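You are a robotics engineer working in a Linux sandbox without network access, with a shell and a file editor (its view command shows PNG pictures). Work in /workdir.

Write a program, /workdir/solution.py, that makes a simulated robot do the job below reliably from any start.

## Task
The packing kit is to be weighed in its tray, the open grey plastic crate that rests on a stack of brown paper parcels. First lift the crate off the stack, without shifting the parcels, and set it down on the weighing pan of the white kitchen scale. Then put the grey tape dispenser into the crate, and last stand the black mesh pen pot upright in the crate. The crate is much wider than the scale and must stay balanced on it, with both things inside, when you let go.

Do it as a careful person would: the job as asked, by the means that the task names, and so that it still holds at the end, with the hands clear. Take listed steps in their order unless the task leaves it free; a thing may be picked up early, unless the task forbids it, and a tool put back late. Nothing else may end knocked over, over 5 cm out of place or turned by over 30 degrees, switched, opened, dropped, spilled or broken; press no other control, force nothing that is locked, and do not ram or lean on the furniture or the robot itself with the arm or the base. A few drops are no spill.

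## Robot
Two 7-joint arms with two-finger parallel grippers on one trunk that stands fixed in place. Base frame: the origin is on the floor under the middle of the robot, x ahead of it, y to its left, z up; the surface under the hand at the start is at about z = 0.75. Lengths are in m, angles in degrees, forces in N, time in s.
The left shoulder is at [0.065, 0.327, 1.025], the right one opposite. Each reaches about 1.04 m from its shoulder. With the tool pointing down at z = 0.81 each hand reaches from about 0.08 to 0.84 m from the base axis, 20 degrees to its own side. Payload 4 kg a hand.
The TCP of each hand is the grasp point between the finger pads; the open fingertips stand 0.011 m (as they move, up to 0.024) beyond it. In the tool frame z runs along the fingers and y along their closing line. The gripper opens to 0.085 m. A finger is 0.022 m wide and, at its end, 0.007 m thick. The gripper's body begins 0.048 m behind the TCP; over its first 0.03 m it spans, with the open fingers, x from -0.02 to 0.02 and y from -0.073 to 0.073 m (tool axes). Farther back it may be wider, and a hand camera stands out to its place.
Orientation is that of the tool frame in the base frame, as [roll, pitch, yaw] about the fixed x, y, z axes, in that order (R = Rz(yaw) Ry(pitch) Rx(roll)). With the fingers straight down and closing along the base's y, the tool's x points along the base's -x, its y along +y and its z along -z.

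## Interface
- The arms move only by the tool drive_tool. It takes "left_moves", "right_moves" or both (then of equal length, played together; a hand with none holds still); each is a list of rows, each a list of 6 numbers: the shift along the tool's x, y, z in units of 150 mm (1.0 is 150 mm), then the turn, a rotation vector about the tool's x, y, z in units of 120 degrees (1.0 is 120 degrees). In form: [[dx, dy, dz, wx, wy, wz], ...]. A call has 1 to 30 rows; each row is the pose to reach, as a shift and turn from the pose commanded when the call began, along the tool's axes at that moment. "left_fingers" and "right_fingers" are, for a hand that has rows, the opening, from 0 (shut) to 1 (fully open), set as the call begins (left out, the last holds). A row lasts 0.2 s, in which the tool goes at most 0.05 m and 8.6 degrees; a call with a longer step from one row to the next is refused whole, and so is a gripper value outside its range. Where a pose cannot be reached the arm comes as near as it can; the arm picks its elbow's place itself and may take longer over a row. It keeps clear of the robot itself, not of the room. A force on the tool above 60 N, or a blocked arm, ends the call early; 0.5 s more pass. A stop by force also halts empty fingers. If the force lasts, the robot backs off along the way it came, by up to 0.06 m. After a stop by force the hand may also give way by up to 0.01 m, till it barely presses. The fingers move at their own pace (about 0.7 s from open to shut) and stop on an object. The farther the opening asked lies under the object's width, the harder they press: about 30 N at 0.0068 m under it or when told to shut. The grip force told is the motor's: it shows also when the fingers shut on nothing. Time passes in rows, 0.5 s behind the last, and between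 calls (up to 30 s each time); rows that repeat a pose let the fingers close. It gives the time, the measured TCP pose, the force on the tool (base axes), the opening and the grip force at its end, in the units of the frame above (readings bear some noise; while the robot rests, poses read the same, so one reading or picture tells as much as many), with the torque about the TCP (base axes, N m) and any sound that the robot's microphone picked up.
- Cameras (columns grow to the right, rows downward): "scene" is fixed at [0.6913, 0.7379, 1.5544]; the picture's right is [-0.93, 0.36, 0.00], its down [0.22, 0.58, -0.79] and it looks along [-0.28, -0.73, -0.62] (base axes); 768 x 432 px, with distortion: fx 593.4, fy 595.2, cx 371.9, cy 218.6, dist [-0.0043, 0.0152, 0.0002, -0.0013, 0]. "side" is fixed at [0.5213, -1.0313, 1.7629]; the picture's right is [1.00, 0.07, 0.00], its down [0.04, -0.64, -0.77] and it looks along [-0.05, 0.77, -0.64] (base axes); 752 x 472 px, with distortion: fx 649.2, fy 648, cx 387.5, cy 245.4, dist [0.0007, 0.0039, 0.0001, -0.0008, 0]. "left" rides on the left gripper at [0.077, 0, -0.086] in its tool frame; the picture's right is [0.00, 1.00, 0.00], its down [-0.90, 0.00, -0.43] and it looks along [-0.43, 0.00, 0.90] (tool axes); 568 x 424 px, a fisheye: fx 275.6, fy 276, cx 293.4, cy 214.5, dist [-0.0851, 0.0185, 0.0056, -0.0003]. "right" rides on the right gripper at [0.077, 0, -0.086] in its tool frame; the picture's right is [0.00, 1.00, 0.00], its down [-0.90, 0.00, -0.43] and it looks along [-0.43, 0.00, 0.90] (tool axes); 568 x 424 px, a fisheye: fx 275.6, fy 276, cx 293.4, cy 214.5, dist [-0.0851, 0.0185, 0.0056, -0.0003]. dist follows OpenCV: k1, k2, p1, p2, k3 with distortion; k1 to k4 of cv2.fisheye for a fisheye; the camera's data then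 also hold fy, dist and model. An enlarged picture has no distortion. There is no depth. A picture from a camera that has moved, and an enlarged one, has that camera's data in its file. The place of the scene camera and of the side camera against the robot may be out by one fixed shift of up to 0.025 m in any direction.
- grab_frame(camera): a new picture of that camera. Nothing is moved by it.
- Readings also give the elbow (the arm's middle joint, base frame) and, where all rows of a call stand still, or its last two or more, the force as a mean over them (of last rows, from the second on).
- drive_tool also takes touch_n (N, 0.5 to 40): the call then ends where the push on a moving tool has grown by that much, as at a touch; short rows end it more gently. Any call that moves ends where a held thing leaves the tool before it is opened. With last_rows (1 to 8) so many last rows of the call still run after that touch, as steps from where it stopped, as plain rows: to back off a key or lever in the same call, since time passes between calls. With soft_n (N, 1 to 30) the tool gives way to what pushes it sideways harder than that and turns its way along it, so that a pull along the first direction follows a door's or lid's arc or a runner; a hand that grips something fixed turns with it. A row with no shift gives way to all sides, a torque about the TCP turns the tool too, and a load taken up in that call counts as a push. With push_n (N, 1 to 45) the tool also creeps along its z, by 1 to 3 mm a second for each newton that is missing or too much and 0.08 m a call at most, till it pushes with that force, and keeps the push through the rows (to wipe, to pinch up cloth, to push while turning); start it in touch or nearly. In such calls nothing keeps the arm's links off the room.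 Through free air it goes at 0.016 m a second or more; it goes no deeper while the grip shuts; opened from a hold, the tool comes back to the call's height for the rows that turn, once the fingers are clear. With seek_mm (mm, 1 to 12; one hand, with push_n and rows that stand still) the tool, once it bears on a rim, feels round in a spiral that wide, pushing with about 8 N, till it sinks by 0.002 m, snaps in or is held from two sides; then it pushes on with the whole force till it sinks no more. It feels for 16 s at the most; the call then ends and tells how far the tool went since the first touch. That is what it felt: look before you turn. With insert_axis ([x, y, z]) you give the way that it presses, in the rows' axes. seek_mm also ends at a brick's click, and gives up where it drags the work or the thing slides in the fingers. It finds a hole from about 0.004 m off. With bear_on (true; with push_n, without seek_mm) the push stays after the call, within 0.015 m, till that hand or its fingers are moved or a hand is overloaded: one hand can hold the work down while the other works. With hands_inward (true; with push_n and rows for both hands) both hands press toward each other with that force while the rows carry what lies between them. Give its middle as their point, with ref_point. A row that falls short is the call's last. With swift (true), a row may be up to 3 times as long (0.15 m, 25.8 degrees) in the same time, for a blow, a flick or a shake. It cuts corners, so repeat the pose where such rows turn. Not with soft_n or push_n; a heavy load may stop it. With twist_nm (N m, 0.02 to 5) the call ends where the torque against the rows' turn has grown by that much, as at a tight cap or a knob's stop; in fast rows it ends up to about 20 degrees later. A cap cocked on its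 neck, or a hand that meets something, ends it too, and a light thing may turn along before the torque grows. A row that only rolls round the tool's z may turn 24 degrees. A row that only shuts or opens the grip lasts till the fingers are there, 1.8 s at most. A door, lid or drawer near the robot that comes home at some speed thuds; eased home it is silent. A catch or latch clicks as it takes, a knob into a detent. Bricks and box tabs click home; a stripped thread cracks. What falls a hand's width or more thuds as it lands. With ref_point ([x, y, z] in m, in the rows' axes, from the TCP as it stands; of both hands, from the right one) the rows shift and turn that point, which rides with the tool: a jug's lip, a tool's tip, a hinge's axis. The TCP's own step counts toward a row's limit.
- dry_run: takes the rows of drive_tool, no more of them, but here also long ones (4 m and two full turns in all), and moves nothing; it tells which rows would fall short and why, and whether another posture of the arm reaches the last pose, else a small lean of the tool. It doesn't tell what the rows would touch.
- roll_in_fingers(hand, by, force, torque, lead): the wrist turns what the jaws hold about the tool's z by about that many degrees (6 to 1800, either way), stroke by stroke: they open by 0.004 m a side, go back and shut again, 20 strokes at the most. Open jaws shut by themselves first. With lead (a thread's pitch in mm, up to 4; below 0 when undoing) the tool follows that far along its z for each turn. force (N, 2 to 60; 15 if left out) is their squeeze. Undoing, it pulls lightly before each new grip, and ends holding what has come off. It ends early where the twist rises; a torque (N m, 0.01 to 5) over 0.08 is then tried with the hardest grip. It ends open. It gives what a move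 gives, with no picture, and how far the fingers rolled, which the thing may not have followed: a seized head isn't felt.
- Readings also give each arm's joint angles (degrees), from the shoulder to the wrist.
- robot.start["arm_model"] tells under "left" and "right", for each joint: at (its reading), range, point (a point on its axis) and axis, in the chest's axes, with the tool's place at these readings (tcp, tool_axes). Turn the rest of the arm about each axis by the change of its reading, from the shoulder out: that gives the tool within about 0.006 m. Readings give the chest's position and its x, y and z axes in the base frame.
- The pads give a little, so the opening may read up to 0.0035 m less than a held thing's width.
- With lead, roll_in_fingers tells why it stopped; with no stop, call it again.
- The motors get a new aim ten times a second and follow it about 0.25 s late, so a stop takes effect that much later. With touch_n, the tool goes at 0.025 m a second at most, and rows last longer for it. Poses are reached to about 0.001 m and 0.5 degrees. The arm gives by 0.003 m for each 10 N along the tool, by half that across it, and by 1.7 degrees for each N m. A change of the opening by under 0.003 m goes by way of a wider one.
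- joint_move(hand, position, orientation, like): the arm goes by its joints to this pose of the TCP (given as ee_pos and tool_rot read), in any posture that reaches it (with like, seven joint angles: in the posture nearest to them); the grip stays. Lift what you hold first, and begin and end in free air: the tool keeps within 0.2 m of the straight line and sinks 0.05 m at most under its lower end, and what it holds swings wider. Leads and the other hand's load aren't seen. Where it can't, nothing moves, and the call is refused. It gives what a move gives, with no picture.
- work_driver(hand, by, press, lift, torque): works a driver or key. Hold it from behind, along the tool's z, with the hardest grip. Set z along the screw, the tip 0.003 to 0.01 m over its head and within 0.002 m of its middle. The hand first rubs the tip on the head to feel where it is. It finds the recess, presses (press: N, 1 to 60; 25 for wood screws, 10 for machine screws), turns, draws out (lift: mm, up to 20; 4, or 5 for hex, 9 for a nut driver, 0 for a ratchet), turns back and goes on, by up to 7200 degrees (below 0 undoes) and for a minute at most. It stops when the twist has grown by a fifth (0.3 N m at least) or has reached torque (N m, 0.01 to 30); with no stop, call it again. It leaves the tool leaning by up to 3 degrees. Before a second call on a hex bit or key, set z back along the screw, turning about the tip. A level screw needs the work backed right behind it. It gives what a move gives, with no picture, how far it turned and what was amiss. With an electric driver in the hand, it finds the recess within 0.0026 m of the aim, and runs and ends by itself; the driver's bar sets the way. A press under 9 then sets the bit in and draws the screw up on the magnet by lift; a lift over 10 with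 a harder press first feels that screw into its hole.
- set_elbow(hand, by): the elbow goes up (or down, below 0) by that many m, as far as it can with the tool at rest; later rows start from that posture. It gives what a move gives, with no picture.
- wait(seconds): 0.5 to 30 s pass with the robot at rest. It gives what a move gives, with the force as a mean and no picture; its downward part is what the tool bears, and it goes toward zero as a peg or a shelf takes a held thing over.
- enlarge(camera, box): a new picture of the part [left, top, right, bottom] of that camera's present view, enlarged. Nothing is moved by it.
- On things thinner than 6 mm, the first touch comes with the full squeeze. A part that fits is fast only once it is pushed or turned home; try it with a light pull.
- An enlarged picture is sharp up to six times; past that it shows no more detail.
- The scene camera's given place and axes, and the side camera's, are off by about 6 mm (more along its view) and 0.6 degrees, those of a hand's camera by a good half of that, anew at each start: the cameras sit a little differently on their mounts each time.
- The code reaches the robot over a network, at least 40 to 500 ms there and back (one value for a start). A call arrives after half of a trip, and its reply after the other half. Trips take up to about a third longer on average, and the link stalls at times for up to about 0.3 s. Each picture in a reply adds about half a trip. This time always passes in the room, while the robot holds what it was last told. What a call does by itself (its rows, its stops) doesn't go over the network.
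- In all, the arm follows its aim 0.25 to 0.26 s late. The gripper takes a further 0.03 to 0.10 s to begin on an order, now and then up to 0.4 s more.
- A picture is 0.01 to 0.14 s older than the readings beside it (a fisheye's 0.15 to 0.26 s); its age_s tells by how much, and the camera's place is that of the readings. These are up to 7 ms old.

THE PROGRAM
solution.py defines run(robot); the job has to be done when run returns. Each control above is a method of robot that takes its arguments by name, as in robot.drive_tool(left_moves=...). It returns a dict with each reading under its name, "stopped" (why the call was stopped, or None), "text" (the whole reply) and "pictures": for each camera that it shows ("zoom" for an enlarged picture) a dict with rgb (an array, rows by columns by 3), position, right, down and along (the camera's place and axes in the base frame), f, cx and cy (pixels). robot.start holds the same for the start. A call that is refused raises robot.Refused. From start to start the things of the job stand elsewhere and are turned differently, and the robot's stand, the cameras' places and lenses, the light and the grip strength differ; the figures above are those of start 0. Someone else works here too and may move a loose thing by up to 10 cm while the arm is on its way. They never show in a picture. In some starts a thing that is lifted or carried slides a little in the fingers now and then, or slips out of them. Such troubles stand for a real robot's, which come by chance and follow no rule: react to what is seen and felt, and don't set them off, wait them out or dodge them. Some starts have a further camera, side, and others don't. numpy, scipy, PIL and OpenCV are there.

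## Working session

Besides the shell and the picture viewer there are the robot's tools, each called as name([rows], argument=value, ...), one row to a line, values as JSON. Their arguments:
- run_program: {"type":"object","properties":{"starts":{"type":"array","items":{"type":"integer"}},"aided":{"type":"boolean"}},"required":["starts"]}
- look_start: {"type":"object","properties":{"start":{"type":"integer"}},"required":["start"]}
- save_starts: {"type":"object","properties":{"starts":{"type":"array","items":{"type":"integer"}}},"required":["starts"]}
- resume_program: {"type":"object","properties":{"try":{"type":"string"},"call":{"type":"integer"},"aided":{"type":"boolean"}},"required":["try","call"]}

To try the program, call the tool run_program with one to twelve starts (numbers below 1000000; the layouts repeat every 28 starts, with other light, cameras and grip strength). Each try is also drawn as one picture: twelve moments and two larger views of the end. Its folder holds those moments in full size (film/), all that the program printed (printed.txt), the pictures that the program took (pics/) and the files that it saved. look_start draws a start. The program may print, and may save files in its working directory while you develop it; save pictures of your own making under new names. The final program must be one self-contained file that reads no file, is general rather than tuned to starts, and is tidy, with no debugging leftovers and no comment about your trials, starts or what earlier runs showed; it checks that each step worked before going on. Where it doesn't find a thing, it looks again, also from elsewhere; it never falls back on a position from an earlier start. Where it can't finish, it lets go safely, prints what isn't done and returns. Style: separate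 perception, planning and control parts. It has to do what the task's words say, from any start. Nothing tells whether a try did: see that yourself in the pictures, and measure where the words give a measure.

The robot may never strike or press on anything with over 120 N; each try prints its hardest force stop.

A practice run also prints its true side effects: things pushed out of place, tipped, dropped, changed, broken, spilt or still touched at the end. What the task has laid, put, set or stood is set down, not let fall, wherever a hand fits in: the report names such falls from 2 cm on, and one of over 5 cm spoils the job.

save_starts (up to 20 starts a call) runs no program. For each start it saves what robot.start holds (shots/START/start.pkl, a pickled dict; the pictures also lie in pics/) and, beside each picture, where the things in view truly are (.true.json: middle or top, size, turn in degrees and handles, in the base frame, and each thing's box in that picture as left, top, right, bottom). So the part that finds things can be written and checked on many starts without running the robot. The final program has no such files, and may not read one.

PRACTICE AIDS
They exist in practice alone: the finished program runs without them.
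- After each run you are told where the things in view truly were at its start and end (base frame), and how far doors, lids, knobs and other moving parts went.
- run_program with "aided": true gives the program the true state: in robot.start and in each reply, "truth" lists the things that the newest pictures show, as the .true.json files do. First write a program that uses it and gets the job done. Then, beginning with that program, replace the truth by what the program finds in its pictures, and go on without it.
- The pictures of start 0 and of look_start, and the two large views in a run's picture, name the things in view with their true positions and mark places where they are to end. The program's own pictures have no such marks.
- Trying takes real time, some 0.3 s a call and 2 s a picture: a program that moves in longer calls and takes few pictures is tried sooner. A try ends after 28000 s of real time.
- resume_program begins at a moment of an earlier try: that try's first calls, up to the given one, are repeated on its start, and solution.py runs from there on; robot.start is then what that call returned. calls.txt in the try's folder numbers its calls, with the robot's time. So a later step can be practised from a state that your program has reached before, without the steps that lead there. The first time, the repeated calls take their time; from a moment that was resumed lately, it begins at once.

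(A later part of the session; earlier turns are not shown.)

```bash
cd /workdir; cat dev/p2_vision.py
```

```text
# ======================================================================================
# Perception: pictures, shape models, search and fit
# ======================================================================================

# Which colour channel grows toward the inner side of an edge (log brightness, yellowness).
BRIGHTER, DARKER, YELLOWER, EITHER = (1.0, 0.0), (-1.0, 0.0), (0.0, 2.0), (0.0, 0.0)
NO_FACE = np.zeros(3)

# What an edge piece serves for.
SEARCH, FIT, BOTH = 1, 2, 3

# How far a fit may shift (m) and turn (rad) a thing on a known surface, a level one, any, and a camera.
RESTING = np.array([0.01, 0.01, 0.0, 0.0, 0.0, 0.1])
LEVEL = np.array([0.01, 0.01, 0.005, 0.0, 0.0, 0.1])
ANYHOW = np.array([0.01, 0.01, 0.005, 0.05, 0.05, 0.1])
MOUNT_ERROR = np.array([0.004, 0.004, 0.004, 0.005, 0.005, 0.005])


class View:
    """One picture with its camera's model."""

    def __init__(self, hand, picture, tool, opening):
        self.hand, self.picture, self.tool = hand, picture, tool
        axes = Rotation.from_matrix(np.array([picture["right"], picture["down"], picture["along"]]).T)
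        self.stated = pose(picture["position"], axes.as_matrix())
        self.frame = self.stated
        self.height, self.width = picture["rgb"].shape[:2]
        self.usable = self._usable_pixels(opening)
        logs = np.log(picture["rgb"].astype(np.float32) + 15.0)
        colours = np.dstack([logs.mean(axis=2), logs[..., :2].mean(axis=2) - logs[..., 2]])
        self.sharp = cv2.GaussianBlur(colours, (0, 0), 0.7)
        self.soft = cv2.GaussianBlur(colours, (0, 0), 1.1)

    def _usable_pixels(self, opening):
        """All but the black corners of a fisheye and the hand's own parts."""
        mask = np.ones((self.height, self.width), np.uint8)
        dark = (cv2.blur(self.picture["rgb"].max(axis=2), (5, 5)) < 8).astype(np.uint8)
        labels = cv2.connectedComponents(dark)[1]
        corners = [label for label in labels[[0, 0, -1, -1], [0, -1, 0, -1]] if label]
        mask[np.isin(labels, corners)] = 0
        balls = hand_balls(opening)
        corners = np.array([(x, y, z) for x in (-1, 1) for y in (-1, 1) for z in (-1, 1)]) * 0.8
        for side in (-1, 1):
            chain = balls[side * balls[:, 1] > 0]
            for group in (chain[:7], chain[6:8], chain[7:]):
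                points = (group[:, None, :3] + group[:, None, 3:] * corners).reshape(-1, 3)
                outline = cv2.convexHull(self.project(place(self.tool, points)).astype(np.int32))
                cv2.fillConvexPoly(mask, outline, 0)
        palm = self.project(place(self.tool, [(0.0, 0.0, -0.045)]))[0]
        mask[int(palm[1]):] = 0
        return cv2.erode(mask, np.ones((15, 15), np.uint8))

    @property
    def eye(self):
        return self.frame[:3, 3]

    def project(self, points, frame=None):
        """Pixel coordinates of points; far outside the picture for those that the lens can't see."""
        picture = self.picture
        inner = local(self.frame if frame is None else frame, points)
        x, y, z = inner[..., 0], inner[..., 1], inner[..., 2]
        radius = np.hypot(x, y) + 1e-9
        angle = np.minimum(np.arctan2(radius, z), 1.6)
        gain = angle * np.polyval([*picture["dist"][::-1], 1.0], angle ** 2) / radius
        return np.stack([picture["f"] * gain * x + picture["cx"], picture["fy"] * gain * y + picture["cy"]], axis=-1)

    def shows(self, pixels):
        columns, rows = np.moveaxis(np.round(pixels).astype(int), -1, 0)
        inside = (columns > 1) & (columns < self.width - 2) & (rows > 1) & (rows < self.height - 2)
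        return inside & (self.usable[rows * inside, columns * inside] > 0)

    def sees(self, points, screens):
        """Which points are in the picture and behind none of the screens."""
        visible = self.shows(self.project(points))
        for screen in screens:
            visible &= ~screen.hides(points, self.eye)
        return visible

    @staticmethod
    def read(image, pixels):
        return cv2.remap(image, pixels.astype(np.float32), None, cv2.INTER_LINEAR, borderMode=cv2.BORDER_REPLICATE)

    def from_above(self, xs, ys, z):
        """The picture laid on the level plane at height z (rows along x), and where it is known."""
        grid = np.dstack(np.broadcast_arrays(xs[:, None], ys[None, :], z))
        pixels = self.project(grid)
        return self.read(self.soft, pixels), self.shows(pixels)


class Shape:
    """Short pieces of a thing's edges in its own frame.

    Each has a direction, the way to the edge's inner side, the colour step expected there, and
    may be an edge only while one face looks toward the camera and another one looks away.
    """

    def __init__(self, period, yaw_step, reach, bar, least):
        self.period, self.yaw_step = period, yaw_step    # degrees after which it repeats; search step
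        self.reach = reach                               # m to probe beside an edge
        self.bar, self.least = bar, least                # the score and the share seen that count as found
        self.pieces = []

    def line(self, start, end, inward, colour, spacing, facing=NO_FACE, averted=NO_FACE, use=BOTH):
        start, end = np.asarray(start, float), np.asarray(end, float)
        count = max(1, round(np.linalg.norm(end - start) / spacing))
        for share in (np.arange(count) + 0.5) / count:
            self.pieces.append(np.concatenate([start + share * (end - start), unit(end - start), inward,
                                               facing, averted, colour, [use]]))

    def loop(self, corners, colour, spacing, **faces):
        """The closed level outline through the corners, which run counter-clockwise."""
        for start, end in zip(corners, np.roll(corners, -1, axis=0)):
            self.line(start, end, unit(np.cross(Z, end - start)), colour, spacing, **faces)

    def circle(self, middle, radius, colour, count, **faces):
        angles = np.arange(count) * 2 * np.pi / count
        rim = radius / np.cos(np.pi / count) * np.stack([np.cos(angles), np.sin(angles), 0 * angles], axis=1)
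        self.loop(np.asarray(middle) + rim, colour, np.inf, **faces)

    def finish(self):
        table = np.array(self.pieces)
        self.points, self.along, self.inward, self.facing, self.averted = np.split(table[:, :15], 5, axis=1)
        self.colour = table[:, 15:17]
        self.searched, self.fitted = table[:, 17] != FIT, table[:, 17] != SEARCH
        return self

    def visible(self, view, frame, screens):
        """Which pieces the view shows with the thing at this pose."""
        to_eye = local(frame, view.eye) - self.points
        return (view.sees(place(frame, self.points), screens) & (np.sum(self.facing * to_eye, axis=1) >= 0)
                & (np.sum(self.averted * to_eye, axis=1) <= 0))


def rounded_rectangle(size, radius, z):
    corners = []
    for quarter, (sx, sy) in enumerate([(1, 1), (-1, 1), (-1, -1), (1, -1)]):
        for angle in np.radians(90 * quarter + np.array([0, 30, 60, 90])):
            corners.append((sx * (size[0] / 2 - radius) + radius * np.cos(angle),
                            sy * (size[1] / 2 - radius) + radius * np.sin(angle), z))
    return np.array(corners)


def crate_shape():
    shape = Shape(period=180, yaw_step=4, reach=0.006, bar=0.6, least=0.4)
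    for row in range(-2, 3):
        for column in range(-3, 4):
            middle = np.array([0.048 * row + HOLES_OFFSET, 0.0428 * column, CRATE_FLOOR])
            for side in (X, Y, -X, -Y):
                edge, across = middle + 0.0124 * side, 0.008 * np.cross(Z, side)
                shape.line(edge - across, edge + across, -side, EITHER, 0.016, use=FIT if (row + column) % 2 else BOTH)
    for side, across in ((X, Y), (-X, Y), (Y, X), (-Y, X)):
        edge = side * CRATE_SIZE / 2 + CRATE_SIZE[2] * Z
        half = across * (CRATE_SIZE / 2 - 0.02)
        shape.line(edge - half, edge + half, -side, EITHER, 0.012, averted=side)
    return shape.finish()


def stack_shape():
    shape = Shape(period=180, yaw_step=4, reach=0.006, bar=0.6, least=0.08)
    for side, across in ((X, Y), (-X, Y), (Y, X), (-Y, X)):
        edge, half, up = side * STACK_SIZE / 2, across * (STACK_SIZE / 2 - 0.002), STACK_SIZE[2] * Z
        shape.line(edge - half, edge + half, unit(Z - side), YELLOWER, 0.01, facing=side)
        shape.line(edge - half + up, edge + half + up, -side, YELLOWER, 0.01, averted=side)
        for end in (-1, 1):
            corner = edge + end * across * STACK_SIZE / 2
            shape.line(corner, corner + up, -end * across, YELLOWER, 0.008, facing=side, averted=end * across,
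                       use=FIT)
    return shape.finish()


def scale_shape():
    shape = Shape(period=360, yaw_step=4, reach=0.005, bar=0.7, least=0.45)
    shape.loop(rounded_rectangle(SCALE_SIZE + 0.001, 0.02, SCALE_SIZE[2] - 0.002), BRIGHTER, 0.012)
    shape.circle(BUTTON_MIDDLE - 0.001 * Z, BUTTON_RADIUS, DARKER, 12)
    return shape.finish()


def dispenser_shape():
    shape = Shape(period=360, yaw_step=8, reach=0.004, bar=0.55, least=0.25)
    cutter, crest = np.array([-0.066, 0.0, 0.056]), np.array([0.020, 0.0, 0.0715])
    roll = [np.array([0.026 + 0.031 * np.cos(angle), 0.0, 0.041 + 0.031 * np.sin(angle)])
            for angle in np.radians([100, 80, 60, 40])]
    profile = [(-0.072, 0.0, 0.053), (-0.060, 0.0, 0.054), (-0.045, 0.0, 0.034), (-0.030, 0.0, 0.032),
               (0.0, 0.0, 0.038), (0.030, 0.0, 0.050), (0.050, 0.0, 0.043), (0.068, 0.0, 0.030)]
    for side in (Y, -Y):
        band, wall = 0.0095 * side, (DISPENSER_SIZE[1] / 2 - 0.0005) * side
        shape.line(cutter + band, 0.3 * cutter + 0.7 * crest + band, -side, YELLOWER, 0.006)
        shape.line(0.3 * cutter + 0.7 * crest + band, crest + band, -side, YELLOWER, 0.006, averted=side - 0.1 * Z)
        for start, end in zip(roll, roll[1:]):
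            shape.line(start + band, end + band, -side, YELLOWER, 0.006, averted=side - 0.1 * Z)
        for start, end in zip(profile, profile[1:]):
            shape.line(start + wall, end + wall, -side, EITHER, 0.009, averted=side, use=FIT)
        shape.line(wall + (-0.07, 0, 0.003), wall + (0.07, 0, 0.003), unit(Z - side), BRIGHTER, 0.01, facing=side,
                   use=FIT)
        hub = np.array([0.026, 0.0, 0.050]) + 0.0175 * side
        for end in (X, -X):
            shape.line(hub + 0.0145 * end - 0.004 * Y, hub + 0.0145 * end + 0.004 * Y, -end, DARKER, 0.004,
                       averted=-side - 0.3 * Z, use=FIT)
    shape.line(cutter - 0.008 * Y, cutter + 0.008 * Y, X, YELLOWER, 0.003)
    shape.line(roll[-1] + (0.004, -0.008, -0.007), roll[-1] + (0.004, 0.008, -0.007), -X, YELLOWER, 0.004)
    for end, top in ((-X, 0.053), (X, 0.022)):
        edge = end * (DISPENSER_SIZE[0] / 2 - 0.001)
        shape.line(edge + (0, -0.025, top), edge + (0, 0.025, top), -end, EITHER, 0.007, averted=end, use=FIT)
        shape.line(edge + (0, -0.025, 0.003), edge + (0, 0.025, 0.003), unit(Z - end), BRIGHTER, 0.007, facing=end,
                   use=FIT)
    return shape.finish()


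def pot_shape():
    shape = Shape(period=0, yaw_step=8, reach=0.003, bar=0.55, least=0.2)
    shape.circle((0.0, 0.0, POT_HEIGHT - 0.004), POT_RADIUS + 0.0026, DARKER, 32, use=SEARCH)
    shape.circle((0.0, 0.0, POT_HEIGHT - 0.004), POT_RADIUS - 0.0045, BRIGHTER, 24, use=SEARCH)
    shape.circle((0.0, 0.0, 0.006), POT_RADIUS + 0.0023, DARKER, 28, use=SEARCH)
    for angle in np.radians(np.arange(0, 360, 10)):
        out = np.array([np.cos(angle), np.sin(angle), 0.0])
        for radius, z, inward, faces in POT_EDGES(out):
            middle, half = radius * out + z * Z, 0.002 * np.cross(Z, out)
            shape.line(middle - half, middle + half, unit(inward), DARKER, np.inf, use=FIT, **faces)
    return shape.finish()


def POT_EDGES(out):
    return ((0.0405, 0.098, -out - Z, {"averted": out}), (0.0405, 0.090, Z - out, {"facing": out}),
            (0.0375, 0.098, out - Z, {"facing": out}), (0.0375, 0.090, out + Z, {"averted": out}),
            (0.0405, 0.001, Z - out, {"facing": out}), (0.0405, 0.008, -out - Z, {"averted": out}))


def fan_shape():
    shape = Shape(period=360, yaw_step=12, reach=0.005, bar=0.5, least=0.3)
    shape.circle((0.0, 0.0, 0.008), FAN_FOOT_RADIUS - 0.002, BRIGHTER, 48)
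    shape.circle((-0.06, 0.0, 0.04), 0.015, DARKER, 8)
    return shape.finish()


SHAPES = {"crate": crate_shape(), "stack": stack_shape(), "scale": scale_shape(),
          "dispenser": dispenser_shape(), "pot": pot_shape(), "fan": fan_shape()}


def candidates(view, shape, attitudes, middle, radius, screens, count=5):
    """Likely poses within a radius of a point: each attitude is slid over the picture seen from above.

    An attitude is a pose above the base frame's origin, so it fixes height and orientation.
    """
    step, rise = shape.reach * 0.75, 0.005
    cells, margin = int(radius / step), int((np.linalg.norm(shape.points, axis=1).max() + 0.02) / step)
    ticks = np.arange(-cells - margin, cells + margin + 1) * step
    size = 2 * cells + 1

    @cache
    def layer(level):
        colours, known = view.from_above(middle[0] + ticks, middle[1] + ticks, level * rise)
        return np.where(known, np.moveaxis(colours, 2, 0), np.float32(np.nan))

    @cache
    def votes(outer_level, rows, columns, levels, colour):
        """For each cell, how well the step from it to one further in fits the colour, from -50 to 50."""
        steps = np.roll(layer(outer_level + levels), (-rows, -columns), axis=(1, 2)) - layer(outer_level)
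        if any(colour):
            vote = np.clip((steps[0] * colour[0] + steps[1] * colour[1]) / 0.2, -1.0, 1.0)
        else:
            vote = np.minimum(np.abs(steps).sum(axis=0) / 0.2, 1.5) - 0.5
        return (50.0 * np.nan_to_num(vote)).astype(np.int8)

    best, choice = np.zeros((size, size), np.int16), np.zeros((size, size), int)
    narrow = radius < 0.3 * np.linalg.norm(view.eye - (middle[0], middle[1], attitudes[0][2, 3]))
    for index, attitude in enumerate(attitudes):
        voting = shape.searched
        if narrow:
            voting = voting & shape.visible(view, shifted(attitude, (middle[0], middle[1], 0.0)), screens)
        outer, inner = (np.round(place(attitude, (shape.points + way * shape.reach * shape.inward)[voting])
                                 / (step, step, rise)).astype(int) for way in (-1, 1))
        total = np.full((size, size), -7 * voting.sum(), np.int16)
        for (row, column, level), inward, colour in zip(outer + (margin, margin, 0), inner - outer, shape.colour[voting]):
            total += votes(level, *inward, tuple(colour.tolist()))[row:row + size, column:column + size]
        choice[total > best] = index
        best = np.maximum(best, total)
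    peaks = np.argwhere((best >= cv2.dilate(best, np.ones((7, 7), np.uint8))) & (best > 0))
    peaks = peaks[np.argsort(-best[tuple(peaks.T)])[:count]]
    return [shifted(attitudes[choice[row, column]], (middle[0] + (row - cells) * step,
                                                     middle[1] + (column - cells) * step, 0.0))
            for row, column in peaks]


@dataclass
class Matches:
    """Edge pieces of a shape and the places in one picture where they were seen."""
    view: View
    points: np.ndarray
    pixels: np.ndarray
    normals: np.ndarray
    weights: np.ndarray

    def errors(self, frame, camera=None):
        return np.sum((self.view.project(place(frame, self.points), camera) - self.pixels) * self.normals, axis=1)


def match_edges(view, shape, frame, reach, screens):
    """Looks across each visible edge piece, up to reach pixels either way, for its colour step."""
    visible = shape.fitted & shape.visible(view, frame, screens)
    if visible.sum() < 12:
        return None
    points, axes, colour = place(frame, shape.points[visible]), frame[:3, :3].T, shape.colour[visible]
    pixels = view.project(points)
    tangents = unit(view.project(points + 0.001 * shape.along[visible] @ axes) - pixels)
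    normals = np.stack([-tangents[:, 1], tangents[:, 0]], axis=1)
    inward = view.project(points + 0.001 * shape.inward[visible] @ axes) - pixels
    normals *= np.where(np.sum(normals * inward, axis=1) < 0, -1, 1)[:, None]
    offsets = np.arange(-round(2 * reach) - 4, round(2 * reach) + 5) / 2
    across = pixels[:, None] + offsets[:, None] * normals[:, None]
    profile = np.mean([view.read(view.sharp, across + aside * tangents[:, None]) for aside in (-1.5, 0, 1.5)], axis=0)
    steps, offsets = profile[:, 6:] - profile[:, :-6], offsets[3:-3]
    strength = np.where(colour.any(axis=1)[:, None], np.sum(steps * colour[:, None], axis=2),
                        np.linalg.norm(steps * (1.0, 1.5), axis=2))
    left, middle, right = strength[:, :-2], strength[:, 1:-1], strength[:, 2:]
    offsets = offsets[1:-1]
    merit = np.where((middle >= left) & (middle > right), np.maximum(middle, 0), 0)
    pick = np.arange(len(points)), np.argmax(np.sqrt(merit) * np.exp(-0.5 * (offsets / reach) ** 2), axis=1)
    curvature = np.maximum(2 * middle[pick] - left[pick] - right[pick], 1e-6)
    found = offsets[pick[1]] + np.clip(0.25 * (right[pick] - left[pick]) / curvature, -0.25, 0.25)
    weights = np.clip((merit[pick] - 0.03) / 0.09, 0.0, 1.0)
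    return Matches(view, shape.points[visible], pixels + found[:, None] * normals, normals, weights)


def solve(errors_of, weights, spread, softness):
    """Robust least squares for a change whose parts are expected to lie within the given spread."""
    free = np.flatnonzero(spread)
    basis = np.diag(spread)[free]
    change = np.zeros(len(free))
    errors = errors_of(change @ basis)
    slopes = np.stack([(errors_of(0.01 * row) - errors) / 0.01 for row in basis], axis=1)
    for scale in (3.0, 2.0, 1.4, 1.0, 1.0):
        trust = weights / (1.0 + ((errors + slopes @ change) / (scale * softness)) ** 2)
        change = np.linalg.solve(slopes.T @ (trust[:, None] * slopes) + np.eye(len(free)), -slopes.T @ (trust * errors))
    return change @ basis


@dataclass
class Sighting:
    kind: str
    frame: np.ndarray
    score: float      # the share of the visible edge pieces that the picture bears out
    seen: float       # the share of all edge pieces that it bears out
    matches: Matches

    @property
    def merit(self):
        return self.score * np.sqrt(self.seen)


def fit(view, kind, frame, screens, freedom=RESTING, slack=0.008):
    """Draws a shape, from a pose that is right to within slack, onto the edges in a picture."""
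    shape = SHAPES[kind]
    scale = view.picture["f"] / np.linalg.norm(view.eye - frame[:3, 3])
    for share in (1.0, 1.0, 0.6, 0.35, 0.2, 0.0):
        own_walls = solids_of(kind, frame)[1:] if kind == "crate" else []
        matches = match_edges(view, shape, frame, max(share * slack * scale, 0.0015 * scale, 2.0), [*screens, *own_walls])
        if matches is None:
            return Sighting(kind, frame, 0.0, 0.0, None)
        softness = max(0.3 * share * slack * scale, 0.0008 * scale, 1.0)
        frame = nudged(frame, solve(lambda change: matches.errors(nudged(frame, change)), matches.weights, freedom, softness))
    borne_out = matches.weights * np.exp(-0.5 * (matches.errors(frame) / (1.3 * softness)) ** 2)
    return Sighting(kind, frame, borne_out.mean(), borne_out.sum() / shape.fitted.sum(), matches)


def best_of(sightings, expected=False):
    """The best convincing sighting, or None. Less of a thing need show where it is expected."""
    convincing = [sighting for sighting in sightings if sighting is not None and sighting.score >= SHAPES[sighting.kind].bar
                  and sighting.seen >= SHAPES[sighting.kind].least * (0.4 if expected else 1.0)]
    return max(convincing, key=lambda sighting: sighting.merit, default=None)


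def support_height(things, point):
    """The height of the topmost surface at a point: the table, the parcels, the scale or the crate's floor."""
    surfaces = (("stack", STACK_SIZE, STACK_SIZE[2]), ("scale", SCALE_SIZE, SCALE_SIZE[2]), ("crate", CRATE_SIZE, CRATE_FLOOR))
    return max([TABLE_Z] + [things[kind][2, 3] + top for kind, size, top in surfaces if kind in things
                            and np.all(np.abs(local(things[kind], (*point[:2], things[kind][2, 3]))[:2]) < size[:2] / 2)])


def sightings_near(view, kind, things, middle, radius, posture):
    """Fits of a thing within a radius of a point, on each surface that it can stand on there."""
    shape = SHAPES[kind]
    others = {name: frame for name, frame in things.items() if name != kind}
    screens = obstacles(others)
    heights = {TABLE_Z + STACK_SIZE[2], TABLE_Z + SCALE_SIZE[2]} if kind == "crate" else {TABLE_Z}
    if kind in LOOSE:
        ticks = np.linspace(-radius, radius, 9)
        heights = {support_height(others, (middle[0] + x, middle[1] + y)) for x in ticks for y in ticks}
    period = shape.period if tilt_of(posture) < 45.0 else 360
    yaws = np.arange(-period / 2, period / 2, shape.yaw_step) if period else [0.0]
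    for z in heights:
        for start in candidates(view, shape, [level_pose(0.0, 0.0, z, yaw) @ posture for yaw in yaws], middle, radius, screens):
            if kind == "crate":    # its holes lie off its middle, so it matters which way round it stands
                yield fit(view, kind, start, screens, LEVEL)
                yield fit(view, kind, start @ pose(2 * HOLES_OFFSET * X) @ turn(Z, 180), screens, LEVEL)
            elif kind not in LOOSE or support_height(others, start[:3, 3]) == z:
                yield fit(view, kind, start, screens)


def recognise(view, kind, things, middle, radius):
    """The best convincing sighting of a thing within a radius of a point, upright if possible; or None."""
    for posture in postures(kind):
        sighting = best_of(sightings_near(view, kind, things, middle, radius, posture))
        if sighting is not None:
            return sighting
    return None


def track(view, kind, things):
    """The sighting of a thing at about its known pose, or None."""
    frame, screens = things[kind], obstacles(things, without=(kind,))
    attitudes = [turn(Z, yaw) @ shifted(frame, -frame[:3, 3] * (1, 1, 0)) for yaw in (0, -4, 4)]
    starts = [frame, *candidates(view, SHAPES[kind], attitudes, frame[:3, 3], 0.02, screens, count=2)]
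    return best_of([fit(view, kind, start, screens, ANYHOW if kind == "crate" else RESTING) for start in starts], expected=True)


class Eyes:
    """The two hand cameras, with the errors of their mounts and the views that they have taken."""

    def __init__(self, robot, body):
        self.robot, self.body = robot, body
        self.mounts = {hand: np.eye(4) for hand in HANDS}
        self.views = []
        for hand in HANDS:
            self._keep(hand, robot.start["pictures"][hand])

    def _keep(self, hand, picture):
        view = View(hand, picture, self.body.tool(hand), self.body.opening(hand))
        view.frame = view.stated @ self.mounts[hand]
        self.views.append(view)
        return view

    def look(self, hand):
        return self._keep(hand, self.robot.grab_frame(camera=hand)["pictures"][hand])

    def calibrate(self, things):
        """Finds the mounts' errors from all views so far, and returns the things' corrected poses.

        The things must have stood still, level and at known heights, while the hands turned.
        """
        for _ in range(2):
            sightings = [track(view, kind, things) for view in self.views for kind in things]
            matches = [(sighting.kind, sighting.matches) for sighting in sightings if sighting is not None]

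            def unpack(change):
                parts = change.reshape(-1, 6)
                return ({hand: self.mounts[hand] @ nudged(np.eye(4), part) for hand, part in zip(HANDS, parts)},
                        {kind: nudged(things[kind], part) for kind, part in zip(things, parts[len(HANDS):])})

            def errors_of(change):
                mounts, frames = unpack(change)
                return np.concatenate([m.errors(frames[kind], m.view.stated @ mounts[m.view.hand]) for kind, m in matches])

            spread = np.concatenate([MOUNT_ERROR] * len(HANDS) + [RESTING] * len(things))
            self.mounts, things = unpack(solve(errors_of, np.concatenate([m.weights for _, m in matches]), spread, 1.5))
            for view in self.views:
                view.frame = view.stated @ self.mounts[view.hand]
        return things


class BareTable:
    """How much plain table there is round each point, as far as the views show it."""

    CELL = 0.005

    def __init__(self, views, things):
        self.xs, self.ys = np.arange(0.1, 1.1, self.CELL), np.arange(-0.9, 0.9, self.CELL)
        self.grid = np.dstack(np.broadcast_arrays(self.xs[:, None], self.ys[None, :], TABLE_Z))
        self.room = np.zeros(self.grid.shape[:2], np.float32)
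        solids = obstacles(things)
        anchors = obstacles({kind: things[kind] for kind in ("scale", "pot")})
        surely_table = np.min([solid.gap(self.grid) for solid in anchors], axis=0) < 0.03
        for view in views:
            colours, _ = view.from_above(self.xs, self.ys, TABLE_Z)
            contrast = cv2.morphologyEx(colours, cv2.MORPH_GRADIENT, np.ones((3, 3), np.uint8)) @ np.float32([1.0, 2.0])
            plain = view.sees(self.grid, solids) & (contrast < 0.16) & (np.linalg.norm(self.grid - view.eye, axis=2) < 0.7)
            labels = cv2.connectedComponents(plain.astype(np.uint8), connectivity=4)[1]
            table = np.isin(labels, labels[plain & surely_table]).astype(np.uint8)
            self.room = np.maximum(self.room, cv2.distanceTransform(table, cv2.DIST_L2, 5) * self.CELL)

    def points(self, room):
        """A sparse grid of the points with that much room."""
        return self.grid[::3, ::3][self.room[::3, ::3] >= room]

    def room_at(self, points):
        cells = np.round((points[..., :2] - (self.xs[0], self.ys[0])) / self.CELL).astype(int)
        return self.room[tuple(np.moveaxis(np.clip(cells, 0, np.array(self.room.shape) - 1), -1, 0))]
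```

```bash
cd /workdir; cat dev/p3_planning.py
```

```text
# ======================================================================================
# Planning: goals, grasps, spots, lookouts and routes
# ======================================================================================

DOWN = turn(Y, 180)                                         # the tool pointing down, closing along y
TABLE = block(pose((0.0, 0.0, TABLE_Z - 1.0)), (4.0, 4.0, 1.0))
CLUTTER = block(pose((0.0, 0.0, TABLE_Z)), (4.0, 4.0, 0.10))  # where small unknown things may stand
BACK_OFF = pose((0.0, 0.0, -0.075))                         # from a grasp to where the hand waits and looks
WALL_BACK_OFF = pose((0.0, 0.0, -0.05))                     # the same for the crate's walls

# Steps from row to row (m).
FREE, LADEN, CAREFUL, GUARDED, CREEPING = 0.035, 0.025, 0.012, 0.005, 0.002


def clearance(frames, balls, solids):
    """For each frame, the least gap between the balls that ride on it and the solids."""
    points = place(frames, balls[:, :3])
    return np.min([(solid.gap(points) - balls[:, 3]).min(axis=-1) for solid in solids], axis=0)


def crowding(gaps, least, ample):
    """A cost that is nothing for an ample gap and endless for one below the least."""
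    return np.where(gaps < least, np.inf, 4.0 * (np.maximum(ample - gaps, 0.0) / (ample - least)) ** 2)


def button_gap(scale, crates):
    """How far the scale's button stays outside the crate's underside."""
    inner = np.einsum("...i,...ij->...j", place(scale, BUTTON_MIDDLE) - crates[..., :3, 3], crates[..., :3, :2])
    return (np.abs(inner) - CRATE_SIZE[:2] / 2).max(axis=-1) - BUTTON_RADIUS


def crate_is_on_pan(things):
    crate, scale = things["crate"], things["scale"]
    offset = np.abs(local(scale, crate[:3, 3]) - PAN_MIDDLE)
    return bool(tilt_of(crate) < 2.5 and offset[2] < 0.008 and np.all(offset[:2] < PAN_SIZE / 2 - 0.005)
                and button_gap(scale, crate) > 0.0)


def is_in_crate(things, kind):
    outline = local(things["crate"], place(things[kind], OUTLINES[kind][:, :3]))
    return bool(np.all(np.abs(outline[:, :2]) < CRATE_SIZE[:2] / 2) and abs(outline[:, 2].min() - CRATE_FLOOR) < 0.012
                and (kind != "pot" or tilt_of(things[kind]) < 10.0))


def plan_berth(things):
    """The crate's pose nearest the pan's middle that leaves the button and the parcels untouched."""
    scale = things["scale"]
    ticks = np.arange(-0.06, 0.061, 0.002)
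    offsets = np.array([(x, y, 0.0) for x in ticks for y in ticks if np.hypot(x, y) < 0.065])
    yaws = np.arange(-25.0, 25.1)
    square_on = 180.0 * round(yaw_of(things["crate"]) / 180.0)
    berths = arrayed([turn(Z, square_on + yaw) for yaw in yaws], place(scale, PAN_MIDDLE + offsets))
    costs = (np.linalg.norm(offsets, axis=1) + 0.00005 * np.abs(yaws)[:, None]).ravel()
    order = np.argsort(costs)
    order = order[button_gap(scale, berths[order]) >= 0.005]
    fixtures = obstacles(things, without=("crate", "scale", *LOOSE))
    for batch in np.array_split(order, len(order) // 500 + 1):
        free = batch[clearance(berths[batch], OUTLINES["crate"], fixtures) >= 0.009]
        if len(free):
            return berths[free[0]]
    raise Setback("there is no room for the crate on the scale")


def rim_grasp(azimuth, radius, height, lean):
    """The tool pinching a rim, leaning along it."""
    crossing = pose((-0.009 * np.sin(np.radians(lean)), radius, height))
    return turn(Z, azimuth) @ crossing @ turn(Y, -lean) @ DOWN @ pose((0.0, 0.0, 0.004))


def both_ways(grasps):
    return np.array([grasp @ turn(Z, roll) for grasp in grasps for roll in (0, 180)])


@dataclass
class Handling:
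    grasps: np.ndarray   # tool poses in the thing's frame
    opening: float       # of the fingers on the way in
    widths: tuple        # the openings that show a proper hold
    touch: float         # N that tell a hand that the thing has been set down
    leeway: float = 0.025           # how much higher than planned that may happen
    back_off: np.ndarray = None     # from the grasp to where the hand waits and looks


HANDLING = {
    "crate": Handling(both_ways([rim_grasp(azimuth, (CRATE_SIZE[1] - CRATE_WALL) / 2, CRATE_SIZE[2], lean)
                                 for azimuth in (0, 180) for lean in range(-30, 31, 10)]),
                      opening=0.038, widths=(0.005, 0.018), touch=3.0, leeway=0.008, back_off=WALL_BACK_OFF),
    "dispenser": Handling(both_ways([pose((0.0, 0.0, 0.031)) @ DOWN]
                                    + [pose((0.005, 0.0, 0.036)) @ turn(X, roll) @ DOWN for roll in (-90, 90)]),
                          opening=FULL_OPENING, widths=(0.045, 0.078), touch=4.0, back_off=BACK_OFF),
    "pot": Handling(both_ways([rim_grasp(azimuth, POT_RADIUS - 0.002, POT_HEIGHT, lean)
                               for azimuth in range(0, 360, 30) for lean in range(-45, 46, 15)]),
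                    opening=0.040, widths=(0.002, 0.020), touch=2.5, back_off=BACK_OFF),
}


class Arm:
    """What one arm can reach, and the ways that its hand can take."""

    def __init__(self, hand, start):
        model = start["arm_model"][hand]
        joints = np.array(model["point"])
        self.hand, self.side = hand, 1 if hand == "left" else -1
        self.shoulder = joints[1] + start["chest position"]
        self.wrist_back = np.linalg.norm(model["tcp"] - joints[5])
        self.span = np.linalg.norm(joints[3] - joints[1]) + np.linalg.norm(joints[5] - joints[3]) - 0.02
        self.rest = level_pose(0.28, self.side * 0.48, 1.15, self.side * 60) @ DOWN

    def _wrists(self, tools):
        return tools[..., :3, 3] - self.wrist_back * tools[..., :3, 2] - self.shoulder

    def _angles(self, tools):
        """The tool's lean (a rotation vector), its heading, and the wrist's twist that this takes."""
        pointing, wrists = tools[..., :3, 2], self._wrists(tools)
        lean = unit(np.cross(-Z, pointing)) * np.degrees(np.arccos(np.clip(-pointing[..., 2:], -1.0, 1.0)))
        forward = Rotation.from_rotvec(-lean, degrees=True).apply(-tools[..., :3, 0])
        azimuth = np.degrees(np.arctan2(wrists[..., 1], wrists[..., 0]))
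        twist = (self.side * (np.degrees(np.arctan2(forward[..., 1], forward[..., 0])) - azimuth) + 60.0) % 360.0 - 60.0
        return lean, azimuth + self.side * twist, twist

    def heading(self, tools):
        return self._angles(tools)[1]

    def strain(self, tools):
        """A cost that grows toward the arm's limits and is endless beyond them."""
        lean, _, twist = self._angles(tools)
        lean, reach = np.linalg.norm(lean, axis=-1), np.linalg.norm(self._wrists(tools), axis=-1)
        return (crowding(self.span - reach, 0.0, 0.06) + crowding(reach, 0.26, 0.34) + (lean / 35.0) ** 2
                + crowding(np.minimum(twist + 45.0, 290.0 - twist), 0.0, 60.0) + np.where(lean > 65.0, np.inf, 0.0))

    def line(self, start, goal, step):
        """The poses, row by row, from one tool pose to another, turning the way that the wrist can."""
        leans, headings, _ = self._angles(np.array([start, goal]))
        turning = np.linalg.norm(leans[1] - leans[0]) + abs(headings[1] - headings[0])
        count = int(np.ceil(max(distance(start, goal) / step, turning / min(7.0, 250.0 * step + 1.0), 1.0)))
        shares = np.arange(1, count + 1)[:, None] / count
        path = np.tile(np.eye(4), (count, 1, 1))
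        path[:, :3, 3] = start[:3, 3] + shares * (goal[:3, 3] - start[:3, 3])
        swing = Rotation.from_rotvec(leans[0] + shares * (leans[1] - leans[0]), degrees=True)
        spin = Rotation.from_rotvec((headings[0] + shares * (headings[1] - headings[0])) * Z, degrees=True)
        path[:, :3, :3] = (swing * spin).as_matrix() @ DOWN[:3, :3]
        return path

    def _raised(self, tool, height, back):
        """The tool at a height at least, drawn toward the shoulder as far as asked or needed."""
        tool = shifted(tool, max(height - tool[2, 3], 0.0) * Z)
        wrist = self._wrists(tool)
        room = np.sqrt(max((self.span - 0.002) ** 2 - wrist[2] ** 2, 0.0))
        return shifted(tool, -max(np.linalg.norm(wrist[:2]) - room, back) * unit(wrist * (1, 1, 0)))

    def route(self, start, goal, balls, solids, step):
        """The lowest free way up, across and down for the balls that ride on the tool, or None."""
        solids = [*solids, TABLE]
        at_ends = np.minimum(clearance(np.array([start, goal]), balls, solids), 0.008) - 0.002
        for back in (0.0, 0.08, 0.16):
            for height in np.arange(min(start[2, 3], goal[2, 3]), 1.3, 0.015):
                over_start, over_goal = self._raised(start, height, back), self._raised(goal, height, back)
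                across = np.concatenate([[over_start], self.line(over_start, over_goal, step)])
                if clearance(across, balls, [*solids, CLUTTER]).min() < 0.025:
                    continue
                up, down = self.line(start, over_start, 0.6 * step), self.line(over_goal, goal, CAREFUL)
                if (clearance(up, balls, solids).min() >= at_ends[0] and clearance(down, balls, solids).min() >= at_ends[1]
                        and np.all(np.isfinite(self.strain(across[1:])))):
                    return np.concatenate([up, across, [over_goal], down])
        return None

    def lookouts(self, tool, points, solids, eyes_used):
        """Tool poses from which the camera sees the points, the best first and none like an earlier one."""
        target = points.mean(axis=0)
        sideways = unit(np.cross(target - self.shoulder, Z))
        ray = np.array([-0.22, 0.0, 0.975])
        tools = np.array([pose(target) @ turn(sideways, lean) @ turn(Z, heading) @ DOWN @ pose(-CAMERA_PLACE - far * ray)
                          for lean in (0, 15, 30) for heading in range(0, 360, 30) for far in (0.30, 0.36, 0.42)])
        eyes = place(tools, CAMERA_PLACE[None])[:, 0]
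        hidden = [np.any([solid.hides(points, eye) for solid in [*solids, TABLE]], axis=0).mean() for eye in eyes]
        costs = (self.strain(tools) + crowding(clearance(tools, hand_balls(FULL_OPENING), [*solids, CLUTTER]), 0.03, 0.06)
                 + 6.0 * np.array(hidden) + np.linalg.norm(tools[:, :3, 3] - tool[:3, 3], axis=1) / 0.3
                 + np.abs(self.heading(tools) - self.heading(tool)) / 150.0)
        for eye in eyes_used:
            costs += 6.0 * np.exp(-(np.linalg.norm(eyes - eye, axis=1) / 0.08) ** 2)
        return tools[ranked(costs)]

    def grasp_costs(self, tools, opening, solids):
        """What speaks against having the hand at each of these poses, and backed off from it."""
        costs = np.maximum(self.strain(tools), self.strain(shifted(tools, 0.15 * Z)).clip(max=6.0))
        costs[np.isinf(self.strain(tools @ BACK_OFF))] = np.inf
        usable, balls = np.isfinite(costs), hand_balls(opening)
        if usable.any():
            gaps = np.minimum(clearance(tools[usable], balls, solids), clearance(tools[usable] @ BACK_OFF, balls, solids))
            costs[usable] += crowding(gaps, 0.005, 0.03) + crowding(clearance(tools[usable], balls, [TABLE]), 0.003, 0.004)
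        return costs


def ranked(costs):
    """The indices of the finite costs, the least first."""
    order = np.argsort(costs)
    return order[np.isfinite(costs[order])]


def arrayed(attitudes, points):
    """Every attitude at every point."""
    frames = np.repeat(np.asarray(attitudes), len(points), axis=0)
    frames[:, :3, 3] += np.tile(points, (len(attitudes), 1))
    return frames


def wall_grasps(arm, crate, berth):
    """The grasps on the crate's wall at this arm's side that serve for the whole way, the best first."""
    grasps = HANDLING["crate"].grasps
    grasps = grasps[arm.side * ((crate @ grasps)[:, 1, 3] - crate[1, 3]) > 0]
    stations = (crate @ grasps @ WALL_BACK_OFF, level_pose(*berth[:2, 3], crate[2, 3] + 0.03, yaw_of(berth)) @ grasps)
    costs = sum(arm.strain(tools) + np.abs(arm.heading(tools)) / 20.0 for tools in stations)
    return grasps[ranked(costs)]


def thing_line(start, goal, step):
    """A carried thing's poses, row by row, from one pose to another."""
    change = np.concatenate([goal[:3, 3] - start[:3, 3], Rotation.from_matrix(goal[:3, :3] @ start[:3, :3].T).as_rotvec()])
    count = int(np.ceil(max(distance(start, goal) + 0.2 * np.linalg.norm(change[3:]), 1e-6) / step))
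    return np.array([nudged(start, change * row / count) for row in range(1, count + 1)])


def over(frame, height):
    return shifted(frame, (height - frame[2, 3]) * Z)


def pick_options(arms, things, kind):
    """Each (cost, arm, grasp) by which a loose thing can be taken where it is, the best first."""
    handling, solids, options = HANDLING[kind], obstacles(things, without=(kind,)), []
    for arm in arms:
        costs = arm.grasp_costs(things[kind] @ handling.grasps, handling.opening, solids)
        options += [(costs[index], arm, handling.grasps[index]) for index in ranked(costs)]
    return sorted(options, key=lambda option: option[0])


def is_in_the_way(arms, things, kind, berth):
    """Whether a loose thing lies in the crate's berth, or so near that it couldn't be taken from there."""
    if is_in_crate(things, kind):
        return False
    options = pick_options(arms, {**things, "crate": berth}, kind)
    return (clearance(things[kind], OUTLINES[kind], [block(berth, CRATE_SIZE + 0.1 * Z, -0.05 * Z)]) < 0.02
            or not options or options[0][0] > 5.0)


def setting_attitudes(things, kind):
    """The ways to stand a loose thing: upright, but for a dispenser that has come to lie on its side."""
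    lying = kind == "dispenser" and tilt_of(things[kind]) > 45.0
    posture = postures(kind)[1 if things[kind][2, 1] > 0 else 2] if lying else np.eye(4)
    return [turn(Z, yaw) @ posture for yaw in range(0, 360, 15 if kind == "dispenser" else 30)]


def best_spots(frames, costs):
    order = ranked(costs)[:900]
    return frames[order], costs[order]


def spots_in_crate(things, kind):
    """Places on the crate's floor with their costs: best over the pan, each thing toward its own end."""
    crate = things["crate"]
    wanted = place(things["scale"], PAN_MIDDLE) + {"dispenser": -0.04, "pot": 0.06}[kind] * Y
    floor = place(crate, [(x, y, CRATE_FLOOR) for x in np.arange(-0.105, 0.11, 0.015) for y in np.arange(-0.135, 0.14, 0.015)])
    frames = arrayed(setting_attitudes(things, kind), floor)
    around = solids_of("crate", crate)[1:] + obstacles(things, without=(kind, "crate", "scale"))
    middles = place(frames, OUTLINES[kind][:, :3].mean(axis=0)[None])[:, 0]
    return best_spots(frames, np.linalg.norm(middles[:, :2] - wanted[:2], axis=1) / 0.03
                      + crowding(clearance(frames, OUTLINES[kind], around), 0.012, 0.03))


def spots_on_table(things, kind, berth, bare):
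    """Places on the bare table, out of the crate's way, with their costs."""
    frames = arrayed(setting_attitudes(things, kind), bare.points(0.05))
    room = bare.room_at(place(frames, OUTLINES[kind][:, :3])).min(axis=1)
    frames, room = frames[room > 0.015], room[room > 0.015]
    around = [*obstacles(things, without=(kind,)), block(berth, CRATE_SIZE + 0.1 * Z, -0.05 * Z)]
    return best_spots(frames, np.linalg.norm(frames[:, :3, 3] - things[kind][:3, 3], axis=1) / 0.15
                      + crowding(room, 0.015, 0.04) + crowding(clearance(frames, OUTLINES[kind], around), 0.035, 0.07))


@dataclass
class Transfer:
    arm: Arm
    grasp: np.ndarray    # the tool in the thing's frame
    spot: np.ndarray     # where the thing is to stand


def plan_transfers(arms, tools, things, kind, spots, kept_free=()):
    """Ways to take a loose thing to one of the spots, the best first."""
    frames, spot_costs = spots
    solids = [*obstacles(things, without=(kind,)), *kept_free]
    options = []
    for pick_cost, arm, grasp in pick_options(arms, things, kind)[:20] if len(frames) else []:
        taking, setting = arm.heading(things[kind] @ grasp), arm.heading(frames @ grasp)
        costs = (pick_cost + spot_costs + arm.grasp_costs(frames @ grasp, HANDLING[kind].opening, solids)
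                 + np.abs(setting - taking) / 120.0 + abs(taking - arm.heading(tools[arm.hand])) / 240.0)
        options += [(costs[index], Transfer(arm, grasp, frames[index])) for index in ranked(costs)[:1]]
    return [transfer for _, transfer in sorted(options, key=lambda option: option[0])]


def patch_around(point):
    """Points a little above the table, round a place that is to be looked at."""
    ticks = np.linspace(-0.08, 0.08, 5)
    return np.array([(point[0] + x, point[1] + y, TABLE_Z + 0.05) for x in ticks for y in ticks])


def next_place_to_search(views, solids, near):
    """The place on the table that the views have shown least, the nearer to a point the better."""
    def promise(point):
        patch = patch_around(point)
        unseen = np.all([solid.gap(patch) > 0.03 for solid in [*solids, TABLE]], axis=0).astype(float)
        for view in views:
            unseen[view.sees(patch, solids) & (np.linalg.norm(patch - view.eye, axis=1) < 0.5)] *= 0.2
        return unseen.mean() / (0.3 + np.linalg.norm(point - near[:2]))

    return max((np.array([x, y]) for x in (0.35, 0.55, 0.75) for y in np.arange(-0.6, 0.61, 0.15)), key=promise)
```

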